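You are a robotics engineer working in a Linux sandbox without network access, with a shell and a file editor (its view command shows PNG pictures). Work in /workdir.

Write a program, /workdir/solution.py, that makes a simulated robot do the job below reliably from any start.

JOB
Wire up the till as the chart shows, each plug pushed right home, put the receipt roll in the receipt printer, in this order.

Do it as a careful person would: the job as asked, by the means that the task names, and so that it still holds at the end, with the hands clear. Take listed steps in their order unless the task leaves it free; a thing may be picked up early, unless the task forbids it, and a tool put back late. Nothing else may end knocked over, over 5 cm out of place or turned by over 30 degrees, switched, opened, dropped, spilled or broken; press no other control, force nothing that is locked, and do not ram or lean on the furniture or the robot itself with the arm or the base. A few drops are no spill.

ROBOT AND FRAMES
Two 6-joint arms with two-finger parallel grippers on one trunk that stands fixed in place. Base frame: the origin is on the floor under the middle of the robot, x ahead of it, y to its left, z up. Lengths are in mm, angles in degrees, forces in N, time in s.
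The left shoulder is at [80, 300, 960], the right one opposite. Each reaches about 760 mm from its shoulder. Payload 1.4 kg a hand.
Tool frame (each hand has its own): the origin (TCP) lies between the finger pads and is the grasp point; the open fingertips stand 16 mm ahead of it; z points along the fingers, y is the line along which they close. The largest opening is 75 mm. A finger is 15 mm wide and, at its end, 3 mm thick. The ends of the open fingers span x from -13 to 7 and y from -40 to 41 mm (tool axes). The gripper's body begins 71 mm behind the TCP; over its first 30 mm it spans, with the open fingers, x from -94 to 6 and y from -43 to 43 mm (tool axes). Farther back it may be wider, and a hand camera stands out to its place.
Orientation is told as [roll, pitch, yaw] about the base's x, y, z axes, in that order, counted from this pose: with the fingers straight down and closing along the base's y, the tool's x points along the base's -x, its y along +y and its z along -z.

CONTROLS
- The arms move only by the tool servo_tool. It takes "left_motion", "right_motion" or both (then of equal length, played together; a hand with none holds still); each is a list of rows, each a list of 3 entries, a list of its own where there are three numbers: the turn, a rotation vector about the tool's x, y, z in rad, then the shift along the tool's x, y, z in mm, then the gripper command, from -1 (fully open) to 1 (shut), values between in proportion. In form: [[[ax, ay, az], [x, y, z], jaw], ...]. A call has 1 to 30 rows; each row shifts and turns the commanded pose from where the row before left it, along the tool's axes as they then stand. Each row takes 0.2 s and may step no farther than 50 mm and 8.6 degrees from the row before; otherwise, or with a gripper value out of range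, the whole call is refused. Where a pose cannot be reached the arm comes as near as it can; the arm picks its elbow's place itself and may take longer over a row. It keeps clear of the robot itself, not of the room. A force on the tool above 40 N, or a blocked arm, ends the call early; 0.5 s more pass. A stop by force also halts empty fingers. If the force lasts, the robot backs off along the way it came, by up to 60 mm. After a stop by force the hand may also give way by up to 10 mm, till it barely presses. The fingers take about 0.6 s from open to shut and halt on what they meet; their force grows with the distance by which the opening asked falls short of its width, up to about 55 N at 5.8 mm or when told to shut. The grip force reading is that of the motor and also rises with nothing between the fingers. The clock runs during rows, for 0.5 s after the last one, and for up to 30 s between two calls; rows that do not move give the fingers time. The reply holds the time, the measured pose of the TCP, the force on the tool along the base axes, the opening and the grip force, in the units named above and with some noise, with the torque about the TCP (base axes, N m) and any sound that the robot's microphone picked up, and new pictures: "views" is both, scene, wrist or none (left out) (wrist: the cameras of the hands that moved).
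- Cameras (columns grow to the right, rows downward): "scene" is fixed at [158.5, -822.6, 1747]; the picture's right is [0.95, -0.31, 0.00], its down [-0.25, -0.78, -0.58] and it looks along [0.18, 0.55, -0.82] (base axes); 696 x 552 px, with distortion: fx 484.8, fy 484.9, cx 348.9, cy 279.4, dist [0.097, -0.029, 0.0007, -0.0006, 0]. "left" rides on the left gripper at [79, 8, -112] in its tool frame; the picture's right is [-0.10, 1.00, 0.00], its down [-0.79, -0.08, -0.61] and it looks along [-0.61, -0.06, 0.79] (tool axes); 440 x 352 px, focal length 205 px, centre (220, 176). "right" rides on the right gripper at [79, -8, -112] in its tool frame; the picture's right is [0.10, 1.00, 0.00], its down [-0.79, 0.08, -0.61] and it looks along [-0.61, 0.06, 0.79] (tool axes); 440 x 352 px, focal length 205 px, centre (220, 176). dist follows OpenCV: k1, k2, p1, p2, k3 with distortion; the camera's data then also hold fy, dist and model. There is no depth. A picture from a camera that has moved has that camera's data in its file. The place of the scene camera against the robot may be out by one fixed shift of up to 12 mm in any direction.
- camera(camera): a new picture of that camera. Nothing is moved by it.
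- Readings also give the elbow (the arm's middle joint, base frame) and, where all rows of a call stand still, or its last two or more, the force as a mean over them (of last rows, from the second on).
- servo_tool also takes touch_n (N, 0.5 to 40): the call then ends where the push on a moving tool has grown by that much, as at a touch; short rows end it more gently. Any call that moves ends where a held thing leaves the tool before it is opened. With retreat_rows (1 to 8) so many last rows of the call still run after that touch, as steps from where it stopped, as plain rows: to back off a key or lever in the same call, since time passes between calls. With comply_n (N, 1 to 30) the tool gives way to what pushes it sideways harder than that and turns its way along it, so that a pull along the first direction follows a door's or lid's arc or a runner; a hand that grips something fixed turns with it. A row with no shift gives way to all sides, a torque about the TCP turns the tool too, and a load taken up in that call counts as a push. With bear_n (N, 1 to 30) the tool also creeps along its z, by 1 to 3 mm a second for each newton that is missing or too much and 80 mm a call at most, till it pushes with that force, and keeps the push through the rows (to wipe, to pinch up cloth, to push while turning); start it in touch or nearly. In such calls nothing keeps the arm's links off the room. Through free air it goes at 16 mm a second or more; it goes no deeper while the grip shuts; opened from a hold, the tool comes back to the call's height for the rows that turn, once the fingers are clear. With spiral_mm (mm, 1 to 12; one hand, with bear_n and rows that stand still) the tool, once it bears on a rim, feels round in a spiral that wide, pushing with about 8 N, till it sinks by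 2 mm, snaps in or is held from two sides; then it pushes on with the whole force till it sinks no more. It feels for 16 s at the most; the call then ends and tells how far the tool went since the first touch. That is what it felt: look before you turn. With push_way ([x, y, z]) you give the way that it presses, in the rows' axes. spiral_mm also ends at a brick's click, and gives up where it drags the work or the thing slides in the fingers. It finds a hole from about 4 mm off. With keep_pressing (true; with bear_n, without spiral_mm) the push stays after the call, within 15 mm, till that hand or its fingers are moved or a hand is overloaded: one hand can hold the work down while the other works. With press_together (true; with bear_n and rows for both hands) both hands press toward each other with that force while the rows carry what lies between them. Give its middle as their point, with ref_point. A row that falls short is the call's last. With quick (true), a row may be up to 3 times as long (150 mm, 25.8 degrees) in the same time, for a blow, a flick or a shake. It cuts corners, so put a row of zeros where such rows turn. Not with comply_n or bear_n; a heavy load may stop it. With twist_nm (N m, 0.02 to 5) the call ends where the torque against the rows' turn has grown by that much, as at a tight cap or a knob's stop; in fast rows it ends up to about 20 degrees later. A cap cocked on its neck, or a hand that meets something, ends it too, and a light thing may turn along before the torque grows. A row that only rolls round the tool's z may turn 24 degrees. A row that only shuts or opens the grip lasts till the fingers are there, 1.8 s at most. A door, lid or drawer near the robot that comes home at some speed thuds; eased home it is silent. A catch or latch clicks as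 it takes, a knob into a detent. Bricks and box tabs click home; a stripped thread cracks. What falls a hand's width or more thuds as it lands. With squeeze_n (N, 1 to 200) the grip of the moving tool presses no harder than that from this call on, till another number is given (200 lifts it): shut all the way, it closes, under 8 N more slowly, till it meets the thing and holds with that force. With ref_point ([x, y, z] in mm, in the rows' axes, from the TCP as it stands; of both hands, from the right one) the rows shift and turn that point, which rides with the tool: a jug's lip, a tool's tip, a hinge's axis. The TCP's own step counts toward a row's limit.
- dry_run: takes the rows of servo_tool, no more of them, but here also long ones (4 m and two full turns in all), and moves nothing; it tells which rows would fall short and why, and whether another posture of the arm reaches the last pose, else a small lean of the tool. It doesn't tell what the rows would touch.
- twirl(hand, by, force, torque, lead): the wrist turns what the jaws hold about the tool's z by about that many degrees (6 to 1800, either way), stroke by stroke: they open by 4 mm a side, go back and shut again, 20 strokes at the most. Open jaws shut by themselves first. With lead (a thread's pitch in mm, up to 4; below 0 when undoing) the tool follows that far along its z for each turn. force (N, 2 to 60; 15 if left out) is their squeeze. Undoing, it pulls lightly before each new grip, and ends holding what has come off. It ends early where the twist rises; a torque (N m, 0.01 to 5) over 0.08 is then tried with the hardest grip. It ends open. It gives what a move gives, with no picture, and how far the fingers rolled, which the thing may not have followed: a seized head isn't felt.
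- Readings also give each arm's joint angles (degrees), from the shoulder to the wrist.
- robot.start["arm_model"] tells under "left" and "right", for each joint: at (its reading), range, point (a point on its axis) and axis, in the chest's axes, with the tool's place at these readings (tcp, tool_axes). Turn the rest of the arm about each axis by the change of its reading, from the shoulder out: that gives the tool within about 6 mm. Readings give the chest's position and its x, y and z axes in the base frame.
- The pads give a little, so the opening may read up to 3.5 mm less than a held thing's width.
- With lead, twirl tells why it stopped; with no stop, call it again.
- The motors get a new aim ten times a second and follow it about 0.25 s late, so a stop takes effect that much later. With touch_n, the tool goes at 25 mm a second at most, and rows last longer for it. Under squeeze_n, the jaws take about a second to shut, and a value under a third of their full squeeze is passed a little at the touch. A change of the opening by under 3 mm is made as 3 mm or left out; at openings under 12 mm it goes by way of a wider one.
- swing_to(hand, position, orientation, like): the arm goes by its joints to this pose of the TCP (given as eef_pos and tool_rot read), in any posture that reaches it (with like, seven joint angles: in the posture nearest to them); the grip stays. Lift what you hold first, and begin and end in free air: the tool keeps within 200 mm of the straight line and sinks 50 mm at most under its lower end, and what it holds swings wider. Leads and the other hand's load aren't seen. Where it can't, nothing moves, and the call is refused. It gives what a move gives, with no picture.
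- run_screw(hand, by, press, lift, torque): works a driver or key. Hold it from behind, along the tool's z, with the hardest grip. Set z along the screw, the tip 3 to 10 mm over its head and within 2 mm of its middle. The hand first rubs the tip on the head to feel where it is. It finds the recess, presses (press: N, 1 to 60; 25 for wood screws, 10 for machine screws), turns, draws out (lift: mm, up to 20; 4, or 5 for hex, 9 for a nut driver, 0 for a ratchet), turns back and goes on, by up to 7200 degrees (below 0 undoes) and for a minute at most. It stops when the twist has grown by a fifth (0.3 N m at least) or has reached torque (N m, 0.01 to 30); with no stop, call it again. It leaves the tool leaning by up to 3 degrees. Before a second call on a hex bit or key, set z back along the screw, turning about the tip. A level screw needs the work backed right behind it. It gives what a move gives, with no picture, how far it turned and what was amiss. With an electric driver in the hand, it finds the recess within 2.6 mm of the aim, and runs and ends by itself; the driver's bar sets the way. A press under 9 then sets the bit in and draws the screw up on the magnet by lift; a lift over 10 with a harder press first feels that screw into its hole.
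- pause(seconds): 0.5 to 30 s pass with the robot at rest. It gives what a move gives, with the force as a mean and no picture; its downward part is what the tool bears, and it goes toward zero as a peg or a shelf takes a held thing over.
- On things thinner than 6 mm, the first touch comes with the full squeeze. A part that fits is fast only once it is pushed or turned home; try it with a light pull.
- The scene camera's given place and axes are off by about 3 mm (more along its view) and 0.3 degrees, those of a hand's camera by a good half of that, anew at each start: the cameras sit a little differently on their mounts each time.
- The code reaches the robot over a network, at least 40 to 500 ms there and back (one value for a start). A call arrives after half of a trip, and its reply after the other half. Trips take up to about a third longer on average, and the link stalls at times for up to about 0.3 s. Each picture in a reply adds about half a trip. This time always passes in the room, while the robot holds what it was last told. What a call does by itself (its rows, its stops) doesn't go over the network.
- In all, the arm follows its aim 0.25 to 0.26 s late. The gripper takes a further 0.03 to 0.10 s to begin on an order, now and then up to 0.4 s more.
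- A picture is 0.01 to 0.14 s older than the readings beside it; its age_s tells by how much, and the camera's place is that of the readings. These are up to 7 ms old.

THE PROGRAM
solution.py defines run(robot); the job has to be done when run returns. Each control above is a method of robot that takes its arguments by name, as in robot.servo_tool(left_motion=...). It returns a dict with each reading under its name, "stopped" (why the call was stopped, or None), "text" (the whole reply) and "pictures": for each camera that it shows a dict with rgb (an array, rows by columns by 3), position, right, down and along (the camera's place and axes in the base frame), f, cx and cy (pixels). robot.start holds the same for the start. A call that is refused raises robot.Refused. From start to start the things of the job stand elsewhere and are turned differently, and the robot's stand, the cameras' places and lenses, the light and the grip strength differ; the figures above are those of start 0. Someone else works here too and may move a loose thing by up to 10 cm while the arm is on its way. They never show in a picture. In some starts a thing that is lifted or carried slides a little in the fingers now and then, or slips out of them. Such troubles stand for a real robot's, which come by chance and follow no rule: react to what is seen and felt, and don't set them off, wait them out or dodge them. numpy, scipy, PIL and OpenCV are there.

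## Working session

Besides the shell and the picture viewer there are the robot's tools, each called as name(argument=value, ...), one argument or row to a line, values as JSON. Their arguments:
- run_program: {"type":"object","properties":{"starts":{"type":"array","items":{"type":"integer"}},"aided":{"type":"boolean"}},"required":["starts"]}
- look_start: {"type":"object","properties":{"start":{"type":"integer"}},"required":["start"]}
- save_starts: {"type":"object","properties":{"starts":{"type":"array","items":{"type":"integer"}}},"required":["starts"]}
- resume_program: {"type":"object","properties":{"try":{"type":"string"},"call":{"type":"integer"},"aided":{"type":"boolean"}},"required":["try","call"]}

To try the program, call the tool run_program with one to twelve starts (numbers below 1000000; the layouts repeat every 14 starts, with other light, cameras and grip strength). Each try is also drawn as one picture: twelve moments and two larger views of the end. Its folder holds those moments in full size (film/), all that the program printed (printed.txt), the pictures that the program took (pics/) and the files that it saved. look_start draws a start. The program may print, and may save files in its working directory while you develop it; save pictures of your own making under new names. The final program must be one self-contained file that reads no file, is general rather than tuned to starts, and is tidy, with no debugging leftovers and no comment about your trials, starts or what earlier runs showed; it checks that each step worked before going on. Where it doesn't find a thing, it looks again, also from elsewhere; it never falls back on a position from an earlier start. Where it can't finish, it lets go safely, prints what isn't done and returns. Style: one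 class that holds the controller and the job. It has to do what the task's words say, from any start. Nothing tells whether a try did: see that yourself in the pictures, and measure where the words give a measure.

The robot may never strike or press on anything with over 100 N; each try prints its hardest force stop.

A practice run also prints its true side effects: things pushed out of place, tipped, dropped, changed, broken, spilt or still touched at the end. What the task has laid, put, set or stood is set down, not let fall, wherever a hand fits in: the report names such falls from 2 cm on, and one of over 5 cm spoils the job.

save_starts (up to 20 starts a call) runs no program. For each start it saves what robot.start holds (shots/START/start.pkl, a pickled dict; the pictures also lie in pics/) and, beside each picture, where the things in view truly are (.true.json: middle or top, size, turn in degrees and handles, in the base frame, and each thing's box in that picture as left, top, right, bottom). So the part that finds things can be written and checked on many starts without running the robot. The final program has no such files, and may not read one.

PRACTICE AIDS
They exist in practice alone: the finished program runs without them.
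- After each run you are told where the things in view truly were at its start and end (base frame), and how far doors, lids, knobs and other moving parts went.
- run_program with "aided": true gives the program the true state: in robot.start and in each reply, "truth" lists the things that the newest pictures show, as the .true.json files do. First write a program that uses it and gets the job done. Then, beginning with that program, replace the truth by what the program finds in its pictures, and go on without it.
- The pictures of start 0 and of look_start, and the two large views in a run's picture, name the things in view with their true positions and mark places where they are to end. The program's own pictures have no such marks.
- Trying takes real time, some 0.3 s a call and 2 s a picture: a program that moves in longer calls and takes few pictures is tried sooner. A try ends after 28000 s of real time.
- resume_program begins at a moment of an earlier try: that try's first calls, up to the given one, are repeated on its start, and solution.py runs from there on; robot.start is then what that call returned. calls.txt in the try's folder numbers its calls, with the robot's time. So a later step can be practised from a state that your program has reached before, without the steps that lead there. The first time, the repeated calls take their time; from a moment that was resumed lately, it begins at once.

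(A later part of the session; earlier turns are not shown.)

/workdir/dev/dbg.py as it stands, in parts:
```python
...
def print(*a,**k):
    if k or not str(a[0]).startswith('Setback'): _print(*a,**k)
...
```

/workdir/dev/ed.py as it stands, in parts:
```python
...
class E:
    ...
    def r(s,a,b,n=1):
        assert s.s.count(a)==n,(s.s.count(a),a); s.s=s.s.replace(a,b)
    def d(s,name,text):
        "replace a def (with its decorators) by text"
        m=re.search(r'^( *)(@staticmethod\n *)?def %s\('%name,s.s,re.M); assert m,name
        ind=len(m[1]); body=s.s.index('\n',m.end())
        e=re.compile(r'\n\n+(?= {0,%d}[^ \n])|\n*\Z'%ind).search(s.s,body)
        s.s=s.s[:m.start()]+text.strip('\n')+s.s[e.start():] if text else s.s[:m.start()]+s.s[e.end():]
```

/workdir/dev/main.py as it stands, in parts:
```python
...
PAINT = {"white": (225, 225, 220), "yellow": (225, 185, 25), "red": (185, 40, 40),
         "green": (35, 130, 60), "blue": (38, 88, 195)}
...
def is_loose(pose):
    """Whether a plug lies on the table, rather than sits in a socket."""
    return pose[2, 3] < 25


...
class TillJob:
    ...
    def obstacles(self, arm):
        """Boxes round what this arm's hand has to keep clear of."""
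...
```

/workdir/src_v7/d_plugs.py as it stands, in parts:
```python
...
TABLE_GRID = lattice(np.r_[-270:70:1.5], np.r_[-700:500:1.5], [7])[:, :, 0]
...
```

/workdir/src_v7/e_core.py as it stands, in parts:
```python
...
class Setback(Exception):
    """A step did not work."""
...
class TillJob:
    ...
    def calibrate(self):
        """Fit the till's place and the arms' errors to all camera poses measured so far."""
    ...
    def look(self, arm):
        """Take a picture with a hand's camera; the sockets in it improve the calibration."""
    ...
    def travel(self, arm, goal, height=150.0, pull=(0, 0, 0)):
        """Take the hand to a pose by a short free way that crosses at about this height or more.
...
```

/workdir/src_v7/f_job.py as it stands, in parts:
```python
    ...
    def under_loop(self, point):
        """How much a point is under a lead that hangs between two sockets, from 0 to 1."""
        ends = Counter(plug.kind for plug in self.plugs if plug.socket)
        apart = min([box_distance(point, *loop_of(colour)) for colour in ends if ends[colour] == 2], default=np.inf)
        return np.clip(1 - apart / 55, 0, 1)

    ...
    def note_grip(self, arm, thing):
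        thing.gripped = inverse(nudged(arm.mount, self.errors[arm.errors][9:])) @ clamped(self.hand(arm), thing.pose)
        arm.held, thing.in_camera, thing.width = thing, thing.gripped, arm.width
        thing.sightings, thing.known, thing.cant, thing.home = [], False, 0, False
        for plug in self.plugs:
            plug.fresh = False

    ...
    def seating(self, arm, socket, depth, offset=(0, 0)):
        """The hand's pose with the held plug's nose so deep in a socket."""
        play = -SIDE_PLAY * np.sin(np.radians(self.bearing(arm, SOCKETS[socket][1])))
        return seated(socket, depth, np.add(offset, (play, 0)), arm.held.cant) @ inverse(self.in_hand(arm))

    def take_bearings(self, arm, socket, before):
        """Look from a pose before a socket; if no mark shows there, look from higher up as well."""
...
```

```bash
cd /workdir && cat > /tmp/e1.py <<'EOF'
import sys; sys.path.insert(0,'/workdir/dev')
from ed import E
with E('src/c_marks.py') as e:
    e.r('''    score = both / np.sqrt(np.maximum(seen * drawn, 1e-3)) * (count > 0.6 * ones.size)
    i, j = np.unravel_index(score.argmax(), score.shape)
    if score[i, j] < 0.7 or min(i, j) == 0 or max(i, j) == 2 * reach:
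        return None
''','''    judged = (count > 0.5 * ones.size).astype(np.uint8)
    score = both / np.sqrt(np.maximum(seen * drawn, 1e-3)) * judged
    i, j = np.unravel_index(score.argmax(), score.shape)
    if score[i, j] < 0.7 or not cv2.erode(judged, np.ones((3, 3)), borderValue=0)[i, j]:
        return None  # on the rim of what can be judged, the best score need not be a peak
''')
with E('src/e_core.py') as e:
    e.r('''            self.fixes.append(SimpleNamespace(arm=arm, joints=arm.joints, travel=arm.travel, pose=pose, noise=noise))
''','''            self.fixes.append(SimpleNamespace(arm=arm, joints=arm.joints, travel=arm.travel,
                                              pose=pose, noise=noise, marks=view.marks))
''')
    e.r('''        self.litter = {colour: np.zeros(TABLE_GRID.shape[:2], np.float32) for colour in PAINT}
''','''        self.litter = {kind: np.zeros(TABLE_GRID.shape[:2], np.float32) for kind in (*PAINT, "felt")}
''')
with E('src/f_job.py') as e:
    e.r('''            cost = (abs(x + 135) / 8 + max(0, -170 - x) + 1.2 * slack + litter
                    + 60 * self.under_loop(place[:3, 3]) + 150 * (side > 0) + 110 * (first != socket))
''','''            cost = (abs(x + 135) / 8 + 5 * max(0, -170 - x) + 1.2 * slack + litter + 60 * self.under_loop(place[:3, 3])
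                    + 150 * (side > 0) + 110 * ((first != socket) != (self.setbacks[plug.kind] > 1)))
''')
    e.r('''        this one, unless the far end is much better off with the lead the other way round."""''',
        '''        this one, unless the far end is much better off with the lead the other way round, or this way has failed."""''')
    e.d('take_bearings','''    def take_bearings(self, arm, socket, before, afresh):
        """Look from a pose before a socket; if no mark shows there, look from higher up as well.

        To begin afresh is to forget what was measured by one mark alone, and look from higher up first."""
        if afresh:
            self.fixes = [fix for fix in self.fixes if fix.marks > 1] or self.fixes
            self.calibrate()
        if afresh or not self.look(arm).marks:
            for aside in (0, -35, 35):
                with suppress(Setback):
                    self.travel(arm, self.seating(arm, socket, -55, (aside, 55)), 0)
                    if self.look(arm).marks > 1:
                        break
            self.travel(arm, before, 0)
            self.look(arm)
''')
    e.r('''        for offset in ((0, 0.5), (0, 0.5), (1.2, 1.5), (-1.2, -0.5), (-1.2, 1.5), (1.2, -0.5)):
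            self.take_bearings(arm, socket, before)
''','''        for misses, offset in enumerate([(0, 0.5)] * 3 + [(1.2, 1.5), (-1.2, -0.5), (-1.2, 1.5), (1.2, -0.5)]):
            self.take_bearings(arm, socket, before, afresh=misses == 2)
''')
    e.r('''                return self.note_grip(arm, plug)
        plug.fresh = False
        raise Setback(f"the fingers missed a {plug.kind} plug")
''','''                return self.note_grip(arm, plug)
        elif is_loose(plug.pose) and not grip.lift:  # a cord may lie unseen beside it
            self.litter["felt"][np.linalg.norm(TABLE_GRID - plug.pose[:3, 3], axis=-1) < 22] = 1
        plug.fresh = False
        raise Setback(f"the fingers missed a {plug.kind} plug")
''')
    e.r('''        thing.sightings, thing.known, thing.cant, thing.home = [], False, 0, False
''','''        thing.sightings, thing.known, thing.cant, thing.home = [], False, 0, False
        self.litter["felt"][:] = 0
''')
    e.r('''        self.boldness = min(int(self.setbacks[name]), 3)
''','''        setbacks = int(self.setbacks[name])
        self.boldness = setbacks and 1 + (setbacks - 1) % 3
''')
    e.r('''after each setback, its choices are varied more boldly."""''','''after setbacks its choices are varied, boldly by turns."""''')
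EOF
python /tmp/e1.py && ./build.sh none.py && cat src/d_plugs.py | sed -n 1,220p | grep -n "TABLE_GRID" | head; export OMP_NUM_THREADS=1; cd dev; python replay.py 039_start210 95 135 2>&1 | grep -v spot | head -20
```

```text
9:TABLE_GRID = lattice(np.r_[-270:70:1.5], np.r_[-700:500:1.5], [7])[:, :, 0]
25:    """The points as pixels of a map over TABLE_GRID."""
26:    return (points[..., 1::-1] - TABLE_GRID[0, 0, 1::-1]) / 1.5
43:    points = TABLE_GRID[40:160:5, 70:-40:5]
63:    """Rough poses of the plugs in a map of one paint over TABLE_GRID."""
75:    for peak in TABLE_GRID[peaks][np.argsort(-thick[peaks])[:10]]:
194:    points = TABLE_GRID[::2, ::2] + [0, 0, 20]
212:    pixels = project(view, TABLE_GRID)
213:    shown = in_sight(view, TABLE_GRID) & (sample(mask, pixels) > 0.99)
214:    on_table = shown & (TABLE_GRID[..., 0] > TABLE_FRONT + 6)
96 r marks 7 7 corr [-0.2 -1.2 -0.7] vs log [-0. -0.  0.]
99 l marks 0 0 corr [0. 0. 0.] vs log [-0.  0.  0.]
102 l marks 0 0 corr [0. 0. 0.] vs log [-0.  0. -0.]
111 l marks 1 1 corr [0.4 0.3 0.4] vs log [ 1.3  5.4 -0.3]
114 l marks 1 0 corr [0. 0. 0.] vs log [ 1.2  4.8 -0.1]
116 l marks 1 0 corr [0. 0. 0.] vs log [ 1.3  5.2 -0.1]
124 l marks 1 1 corr [-0.1  1.4 -0.4] vs log [ 1.4  5.4 -0.1]
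127 l marks 1 0 corr [0. 0. 0.] vs log [ 1.   5.6 -0.6]
129 l marks 1 0 corr [0. 0. 0.] vs log [ 1.1  5.6 -0.5]
```

```bash
cd /workdir && cat src/b_scene.py src/d_plugs.py; awk 'length>130' dev/main.py | wc -l; awk 'length>120' dev/main.py | wc -l; python -m pyflakes dev/main.py 2>&1 | head
```

```text
# ---------------------------------------------------------------- pictures
# A view is a picture with its camera's pose and a mask of the pixels that are free of the robot.


def make_view(picture):
    axes = np.column_stack([picture["right"], picture["down"], picture["along"]])
    return SimpleNamespace(
        image=picture["rgb"].astype(np.float32), free=np.ones(picture["rgb"].shape[:2], np.float32),
        pose=frame(picture["position"], Rotation.from_matrix(axes).as_matrix()),
        focal=np.array([picture["f"], picture.get("fy", picture["f"])], float),
        centre=np.array([picture["cx"], picture["cy"]]) - 0.5, distortion=picture.get("dist", (0, 0))[:2])


def project(view, points, camera=None):
    """The pixels at which points appear, for the view's own camera pose unless another is given."""
    local = carry(inverse(view.pose if camera is None else camera), points)
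    plane = local[..., :2] / np.maximum(local[..., 2:], 1)
    square = np.minimum((plane ** 2).sum(-1, keepdims=True), 2)
    return plane * (1 + view.distortion[0] * square + view.distortion[1] * square ** 2) * view.focal + view.centre


def sample(image, pixels):
    pixels = np.clip(pixels, -9, 9999).astype(np.float32)
    return cv2.remap(image, pixels[..., 0], pixels[..., 1], cv2.INTER_LINEAR)


def blurred(image, sigma):
    return cv2.GaussianBlur(image.astype(np.float32), (0, 0), sigma)


def cover(mask, pixels, margin):
    """Clear the mask over the convex hull of these pixels."""
    hull = cv2.convexHull(np.clip(pixels, -3000, 3000).round().astype(np.int32))
    cv2.fillConvexPoly(mask, hull, 0)
    cv2.polylines(mask, [hull], True, 0, 2 * margin + 1)


def hidden(points, eye, boxes):
    """Which points have one of the boxes between them and the eye."""
    way = eye - points
    way = np.where(np.abs(way) < 1e-6, 1e-6, way)
    result = np.zeros(points.shape[:-1], bool)
    for low, high, *_ in boxes:
        a, b = (low - points) / way, (high - points) / way
        enter, leave = np.minimum(a, b).max(-1), np.maximum(a, b).min(-1)
        result |= (enter < leave) & (leave > 1e-3) & (enter < 1)
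    return result


def rough_places(views):
    """Likely poses of the till in the base frame, best first, from the pattern of dark, light and table."""
    table = lattice([-150, -90, -45, -14, 20, 60, 110], np.r_[-560:440:30], [0]).reshape(-1, 3)
    points = [table[np.min([box_distance(table, *box[:2]) for box in DEVICES.values()], 0) > 8]]
    looks = [(0.2, 1.0)] * len(points[0])
    for low, high, shade in DEVICES.values():
        for axis, place in ((2, high[2] + 1), (0, low[0] - 1), (1, low[1] - 1), (1, high[1] + 1)):
            spans = [np.linspace(a + 12, b - 12, max(2, int((b - a) / 32))) for a, b in zip(low, high)]
            spans[0] = spans[0][spans[0] < 170]
            spans[axis] = [place]
            points.append(lattice(*spans).reshape(-1, 3))
            looks += [(1.0 if shade == LIGHT else -1.0, 0.0)] * len(points[-1])
    points, looks = np.vstack(points), np.float32(looks)
    logs = [np.log(blurred(view.image, 2) + 8) for view in views]
    features = [np.dstack([log.mean(2), np.clip(log[..., 2] - log[..., 0], -0.05, 0.5), view.free])
                for log, view in zip(logs, views)]

    def match(view, feature, origins, axes):
        shown = ~hidden(points, (view.pose[:3, 3] - origins.mean(0)) @ axes, DEVICES.values())
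        seen = sample(feature, project(view, origins[:, None] + points[shown] @ axes.T))
        weight = (seen[..., 2] > 0.99) + np.float32(1e-6)
        total, score = weight.sum(1), 0
        for channel in range(2):
            a, b = (v - ((v * weight).sum(1) / total)[:, None] for v in (seen[..., channel], looks[shown, channel]))
            score += (a * b * weight).sum(1) / np.sqrt((a * a * weight).sum(1) * (b * b * weight).sum(1) + 1e-6)
        return score * np.minimum(total / 150, 1)

    def best(xs, ys, yaws):
        origins = lattice(xs, ys, [TABLE_HEIGHT]).reshape(-1, 3)
        scores = [sum(match(*pair, origins, euler(yaw=yaw)) for pair in zip(views, features)) for yaw in yaws]
        return sorted(((s.max(), *origins[s.argmax(), :2], yaw) for s, yaw in zip(scores, yaws)), reverse=True)

    rough = [place for y in range(-500, 600, 200)
             for place in best(np.r_[250:750:25], np.r_[y - 100:y + 100:25], np.r_[-60:61:5])]
    places = []
    for _, x, y, yaw in sorted(rough, reverse=True):
        if len(places) < 4 and all(np.hypot(x - p[1], y - p[2]) + 8 * abs(yaw - p[3]) > 120 for p in places):
            places.append(best(x + np.r_[-25:26:5], y + np.r_[-25:26:5], yaw + np.r_[-5:6])[0])
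    return [frame((x, y, TABLE_HEIGHT), euler(yaw=yaw)) for _, x, y, yaw in sorted(places, reverse=True)]


# ---------------------------------------------------------------- plugs and the roll in pictures

# How each paint differs from the table in log(red / green) and log(blue / green).
HUE = {"white": (0.145, -0.16), "yellow": (0.43, -2.0), "red": (1.7, -0.22),
       "green": (-0.95, -0.95), "blue": (-0.55, 0.55)}
# Weights of red, green and blue that make a plug stand out from the table, the fingers and the devices.
TINT = {"yellow": (0.3, 0.7, -1), "red": (1, -0.9, -0.1), "green": (-0.6, 1, -0.5), "blue": (-1, -0.6, 1)}
TINT_AT_SOCKETS = {**TINT, "blue": (-1, 0, 1)}  # blind to the edges between light and dark devices
TABLE_GRID = lattice(np.r_[-270:70:1.5], np.r_[-700:500:1.5], [7])[:, :, 0]

# A thing's pose, the share of its outline that the picture bears out, and the pose's covariance.
Fit = namedtuple("Fit", "pose share covariance")


def parts_of(kind):
    """The corners of a thing's body and, for a plug, those of its nose."""
    if kind == "roll":
        return [shape_of(kind)[0]]
    length, width, height, _, nose = PLUG[kind]
    corners = lattice(*[[-0.5, 0.5]] * 3).reshape(-1, 3)
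    return [corners * [length, width, height], corners * [nose, *HOLE[kind]] + [(length + nose) / 2, 0, 0]]


def grid_cells(points):
    """The points as pixels of a map over TABLE_GRID."""
    return (points[..., 1::-1] - TABLE_GRID[0, 0, 1::-1]) / 1.5


def in_sight(view, points):
    shown = (sample(view.free, project(view, points)) > 0.99) & (carry(inverse(view.pose), points)[..., 2] > 60)
    boxes = [(np.subtract(low, 3), np.add(high, 3)) for low, high, _ in DEVICES.values()]
    shown[shown] = ~hidden(points[shown], view.pose[:3, 3], boxes)
    return shown


def hues(view):
    log = np.log(blurred(view.image, 0.7) + 4)
    return log[..., ::2] - log[..., 1:2]


def table_hue(view):
    """The table's hue in this view, or None if it shows too little of it from above."""
    points = TABLE_GRID[40:160:5, 70:-40:5]
    way = view.pose[:3, 3] - points
    seen = sample(hues(view), project(view, points))[in_sight(view, points) & (way[..., 2] > np.hypot(*way.T[:2]).T)]
    return np.median(seen, 0) if len(seen) > 500 else None


def paint_in(view, colour):
    """How much each pixel looks like this paint, from 0 to 1."""
    hue, way = hues(view) - view.table, np.array(HUE[colour])
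    if colour == "white":
        level = cv2.medianBlur(view.image[..., 0].astype(np.uint8), 101) + 4.0
        paint = (np.clip(2.2 - 12 * np.linalg.norm(hue - way, axis=2), 0, 1)
                 * np.clip(3 * blurred(view.image[..., 0], 0.7) / level - 2.6, 0, 1))
    else:
        along, across = hue @ way / (way @ way), hue @ [way[1], -way[0]] / (way @ way)
        paint = np.clip(4 * along - 1, 0, 1) * np.clip(4 - 7 * abs(across) / np.maximum(along, 0.1), 0, 1)
    return (paint * view.free).astype(np.float32)


def plug_blobs(paint, colour):
    """Rough poses of the plugs in a map of one paint over TABLE_GRID."""
    _, width, height, _, _ = PLUG[colour]
    thick = blurred(paint, 2.7)
    peaks = (thick == cv2.dilate(thick, np.ones((15, 15)))) & (thick > 0.55)
    parts = [(lattice(np.r_[-12:13:4], [-4, 0, 4], [0]), 1.0), (lattice([-19, -22, -25], [0], [0]), 0.4),
             (lattice(np.r_[-24:25:8], [-width / 2 - 7, width / 2 + 7], [0]), -1.0),
             (lattice([-23, 23], [-6, 6], [0]), -0.4), (lattice([23, 29, 33], [0], [0]), -0.3)]
    points = np.vstack([part.reshape(-1, 3) for part, _ in parts])
    weights = np.concatenate([np.full(part[..., 0].size, weight / part[..., 0].size) for part, weight in parts])
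    yaws = np.r_[0:360:10]
    turned = np.array([points @ euler(yaw=yaw).T for yaw in yaws])
    found = []
    for peak in TABLE_GRID[peaks][np.argsort(-thick[peaks])[:10]]:
        centres = (peak + lattice(np.r_[-8:9:2], np.r_[-8:9:2], [0])).reshape(-1, 3)
        cells = grid_cells(centres[:, None, None] + turned).reshape(-1, len(points), 2)
        scores = (sample(paint, cells) @ weights).reshape(len(centres), -1)
        i, j = np.unravel_index(scores.argmax(), scores.shape)
        if scores[i, j] > 0.6 and all(np.linalg.norm(centres[i] - pose[:3, 3]) > 12 for pose in found):
            found.append(frame((*centres[i, :2], height / 2), euler(yaw=yaws[j])))
    return found


def shape_of(thing):
    """The corners of a plug's or the roll's core, the radius that rounds them, and the balls of a plug's sleeve."""
    if thing == "roll":
        rim = np.array([euler(pitch=angle)[0] * (ROLL_RADIUS - 0.5) for angle in range(0, 360, 15)])
        return np.vstack([rim + [0, side * (ROLL_WIDTH / 2 - 0.5), 0] for side in (1, -1)]), 0.5, np.zeros((0, 4))
    length, width, height, radius, _ = PLUG[thing]
    corners = lattice(*[[-1, 1]] * 3).reshape(-1, 3) * (np.array([length, width, height]) / 2 - radius)
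    return corners, radius, np.linspace((-length / 2, 0, 0, 4), (-length / 2 - SLEEVE, 0, 0, 3), 9)


def outline_of(view, pose, thing):
    """Points of a thing's core, the picture's directions from them to its outline, and how far out that lies."""
    corners, radius, sleeve = shape_of(thing)
    pixels = project(view, carry(pose, corners)).astype(np.float32)
    hull = cv2.convexHull(pixels, returnPoints=False).ravel()
    scale = view.focal[0] / max(carry(inverse(view.pose), pose[:3, 3])[2], 30)
    balls, outline = project(view, carry(pose, sleeve[:, :3])), []

    def square_to(way):
        return np.array([way[1], -way[0]]) / max(np.linalg.norm(way), 1e-6)

    for a, b in zip(hull, np.roll(hull, -1)):
        out = square_to(pixels[b] - pixels[a])
        out *= np.sign(out @ (pixels[a] - pixels.mean(0)))
        count = int(np.linalg.norm(pixels[b] - pixels[a]) / 1.5)
        for share in (np.arange(count) + 0.5) / max(count, 1):
            edge = pixels[a] + share * (pixels[b] - pixels[a]) + out * radius * scale
            if (np.linalg.norm(edge - balls, axis=1) > sleeve[:, 3] * scale + 1.5).all():
                outline.append([*(corners[a] + share * (corners[b] - corners[a])), *out, radius])
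    for (*point, girth), pixel in zip(sleeve[1:-1], balls[1:-1]):
        for out in np.outer((1, -1), square_to(balls[-1] - balls[0])):
            if cv2.pointPolygonTest(pixels[hull], tuple(pixel + out * girth * scale), True) < -2 - radius * scale:
                outline.append([*point, *out, girth])
    points, outs, radii = np.split(np.reshape(outline, (-1, 6)), [3, 5], axis=1)
    return points, outs, radii[:, 0]


def signal_of(view, thing, tints):
    """A grey picture in which this thing is bright, and what lies around it is near or under zero."""
    if thing == "roll":
        palest = view.image.min(2)
        return blurred(palest - 0.7 * np.median(palest[:GRIPPER_ROW]), 0.8)
    red, blue = np.exp(view.table)
    return blurred(view.image @ tints.get(thing, (0.3, 0.7, -(0.3 * red + 0.7) / blue)), 0.6)


def fit_outline(view, guess, thing, covariance, reaches, tints=TINT):
    """Lay a thing's outline on the picture, from a guess with this covariance in the thing's own axes."""
    signal = signal_of(view, thing, tints)
    step, trust = np.zeros(6), np.linalg.inv(covariance)

    def posed(change):
        return guess @ nudged(np.eye(4), change)

    def outline(change):
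        placed = carry(posed(change), points)
        depth = np.maximum(carry(inverse(view.pose), placed)[:, 2], 30)
        return project(view, placed) + outs * (radii * view.focal[0] / depth)[:, None]

    for reach in reaches:
        points, outs, radii = outline_of(view, posed(step), thing)
        if len(points) < 12:
            return Fit(guess, 0.0, covariance)
        lines = outline(step)[:, None] + np.arange(-reach - 2.5, reach + 2.51, 0.5)[:, None] * outs[:, None]
        profile, each = sample(signal, lines), np.arange(len(points))
        fall = profile[:, 2:-6] - profile[:, 6:-2]
        edginess = fall * np.clip(1 - np.maximum(profile[:, 8:], 0) / np.maximum(profile[:, :-8], 1), 0, 1)
        at = edginess[:, 1:-1].argmax(1) + 1
        for _ in range(2):
            at = np.clip(at + np.argmax([fall[each, at + k] for k in (-1, 0, 1)], 0) - 1, 1, fall.shape[1] - 2)
        a, b, c = (fall[each, at + k] for k in (-1, 0, 1))
        exact = np.clip(0.5 * (a - c) / np.minimum(a - 2 * b + c, -1e-6), -1, 1)
        edges = lines[each, at + 4] + outs * 0.5 * exact[:, None]
        found = ((sample(view.free, lines).min(1) > 0.5)
                 & (edginess[each, at] > max(3, 0.25 * np.percentile(edginess.max(1), 70))))
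        for _ in range(4):
            miss = ((edges - outline(step)) * outs).sum(1)
            slope = np.transpose([((edges - outline(step + e / 100)) * outs).sum(1) - miss for e in np.eye(6)]) * 100
            weighted = slope.T * found / (1 + (miss / (0.3 * reach)) ** 2) / 0.8 ** 2
            covariance = np.linalg.inv(weighted @ slope + trust)
            step = step - covariance @ (weighted @ miss + trust @ step)
    return Fit(posed(step), np.mean(found & (abs(miss) < 0.67 * reaches[-1])), covariance)


def best_fit(fits):
    return max(fits, key=lambda fit: fit.share)


def fit_lying(view, guess, colour, turns, shifts=((0, 0),), flat_within=22):
    """Fit a plug that lies on the table near a guess, starting from these further rolls and these shifts of it.

    Its lead may hold it tipped or with its tail up; if it is nearly level, it is taken to lie flat."""
    fits = []
    for turning, shift in product(turns, shifts):
        start = lying(colour, *guess[:2, 3] + euler(yaw=heading(guess))[:2, :2] @ shift, heading(guess), roll_of(guess) + turning)
        if not is_loose(guess):
            start[2, 3] = guess[2, 3]
        level = np.kron(np.eye(2), euler(roll_of(guess) + turning))
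        fit = fit_outline(view, start, colour, level.T @ spread(5, 5, 2.5, 12, 6, 8) @ level, (7, 4, 2.5, 1.5))
        fits.append((fit.share - 0.13 * bool(turning), fit))
    pose, share, covariance = max(fits, key=lambda item: item[0])[1]
    roll, pitch, yaw = Rotation.from_matrix(pose[:3, :3]).as_euler("xyz", degrees=True)
    symmetry = 90 if PLUG[colour][1] == PLUG[colour][2] else 180
    roll = (roll + symmetry / 2) % symmetry - symmetry / 2
    return Fit(frame(pose[:3, 3], euler(roll * (abs(roll) > flat_within), pitch * (abs(pitch) > 5), yaw)), share, covariance)


def spot_roll(view):
    """The fit of the roll on the table or on its cradle, or None."""
    points = TABLE_GRID[::2, ::2] + [0, 0, 20]
    paint = blurred(sample(paint_in(view, "white"), project(view, points)) * in_sight(view, points), 4)
    if paint.max() < 0.6:
        return None
    place = points.reshape(-1, 3)[paint.argmax()]
    fit = best_fit(fit_outline(view, frame(place, euler(yaw=yaw)), "roll", spread(12, 12, 2.5, 0.5, 0.5, 15), (12, 7, 4, 2.5))
                   for yaw in range(-90, 90, 30))
    return fit if fit.share > 0.45 else None


def read_table(view, covered):
    """What a view shows of the table, leaving out the bodies whose corners are given.

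    Gives where it is in sight, the map of each paint, and the plugs as (colour, fit)."""
    mask = np.ones_like(view.free)
    for corners in covered:
        if carry(inverse(view.pose), corners)[:, 2].min() > 30:
            cover(mask, project(view, corners), 4)
    pixels = project(view, TABLE_GRID)
    shown = in_sight(view, TABLE_GRID) & (sample(mask, pixels) > 0.99)
    on_table = shown & (TABLE_GRID[..., 0] > TABLE_FRONT + 6)
    paints = {colour: sample(paint_in(view, colour), pixels) * on_table for colour in PAINT}
    coloured = np.max([paints[colour] for colour in TINT], 0)
    paints["white"] *= cv2.dilate(coloured, np.ones((3, 3))) < 0.3  # the blurred rim of a colour can look white
    plugs = [(colour, fit_lying(view, guess, colour, (0, 90))) for colour in PAINT for guess in plug_blobs(paints[colour], colour)]
    return shown, paints, [(colour, fit) for colour, fit in plugs if fit.share > 0.5]

4
31
python3.13: No module named pyflakes
```

```bash
cd /workdir && cat > /tmp/e2.py <<'EOF'
import sys; sys.path.insert(0,'/workdir/dev')
from ed import E
with E('src/e_core.py') as e:
    e.r('''    def obstacles(self, arm):
        """Boxes round what this arm's hand has to keep clear of."""''','''    def obstacles(self, arm, with_roll=True):
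        """Boxes round what this arm's hand has to keep clear of."""''')
    e.r("if self.roll and self.roll is not arm.held:","if with_roll and self.roll and self.roll is not arm.held:")
with E('src/f_job.py') as e:
    e.r("boxes=self.obstacles(arm)[:-1])","boxes=self.obstacles(arm, with_roll=False))")
    e.r('''        for arm.held.cant in (0, 2, -2, 4, -4):
            home = self.seating(arm, socket, None)
''','''        for cant in (0, 2, -2, 4, -4):
            arm.held.cant = cant
            home = self.seating(arm, socket, None)
''')
EOF
python /tmp/e2.py && ./build.sh none.py && cat > dev/unused.py <<'EOF'
import re,ast
s=open('/workdir/dev/main.py').read(); t=ast.parse(s)
names=set()
for n in ast.walk(t):
    if isinstance(n,(ast.FunctionDef,ast.ClassDef)): names.add(n.name)
    if isinstance(n,ast.Name) and isinstance(n.ctx,ast.Store): names.add(n.id)
    if isinstance(n,ast.Attribute) and isinstance(n.ctx,ast.Store): names.add(n.attr)
    if isinstance(n,ast.alias): names.add(n.asname or n.name)
    if isinstance(n,ast.keyword) and n.arg: pass
print([n for n in names if len(re.findall(r'\b'+re.escape(n)+r'\b',s))<2])
loads={n.attr for n in ast.walk(t) if isinstance(n,ast.Attribute) and isinstance(n.ctx,ast.Load)}
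print('attrs never read',{n.attr for n in ast.walk(t) if isinstance(n,ast.Attribute) and isinstance(n.ctx,ast.Store)}-loads)
print('ns never read',{k.arg for n in ast.walk(t) if isinstance(n,ast.Call) and getattr(n.func,'id','')=='SimpleNamespace' for k in n.keywords}-loads)
for f in ast.walk(t):
    if isinstance(f,ast.FunctionDef):
        st={n.id for n in ast.walk(f) if isinstance(n,ast.Name) and isinstance(n.ctx,ast.Store)}|{a.arg for a in f.args.args}
        ld={n.id for n in ast.walk(f) if isinstance(n,ast.Name) and isinstance(n.ctx,ast.Load)}
        if st-ld-{'_'}: print(f.name,st-ld-{'_'})
EOF
python dev/unused.py; grep -n "covariance" dev/main.py | wc -l; grep -n "\.covariance\|view.mount\|view.hand\|\.known" dev/main.py | cut -c1-150; awk 'length>120 {print FILENAME": "FNR": "length}' src/*.py | tr '\n' ';'
```

```text
['__init__']
attrs never read set()
ns never read set()
inspect {'self'}
19
902:        view.hand, view.pose, by_errors, by_joints = self.model(arm, arm.joints, self.drift(arm, arm.joints))
904:        if arm.held and not arm.held.known:
924:            view.hand, view.pose, _, _ = self.model(arm, arm.joints, self.drift(arm, arm.joints))
925:        view.free, view.mount = unmarked, inverse(view.hand) @ view.pose
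1485:        thing.sightings, thing.known, thing.cant, thing.home = [], False, 0, False
1664:            plug.known = False
1768:        plug.known = True  # the socket has placed it in the fingers more exactly than a picture would
src/a_model.py: 71: 129;src/a_model.py: 265: 121;src/a_model.py: 284: 125;src/d_plugs.py: 179: 130;src/d_plugs.py: 189: 125;src/d_plugs.py: 199: 126;src/d_plugs.py: 218: 131;src/e_core.py: 6: 124;src/e_core.py: 11: 123;src/e_core.py: 13: 126;src/e_core.py: 76: 128;src/e_core.py: 144: 124;src/e_core.py: 145: 129;src/e_core.py: 245: 131;src/e_core.py: 292: 126;src/e_core.py: 380: 124;src/f_job.py: 38: 121;src/f_job.py: 77: 123;src/f_job.py: 242: 121;src/f_job.py: 250: 132;src/f_job.py: 270: 123;src/f_job.py: 368: 126;src/f_job.py: 392: 124;src/f_job.py: 398: 122;src/f_job.py: 418: 126;src/f_job.py: 421: 121;src/f_job.py: 504: 121;src/f_job.py: 538: 131;src/f_job.py: 638: 128;src/f_job.py: 790: 124;src/f_job.py: 820: 123;
```

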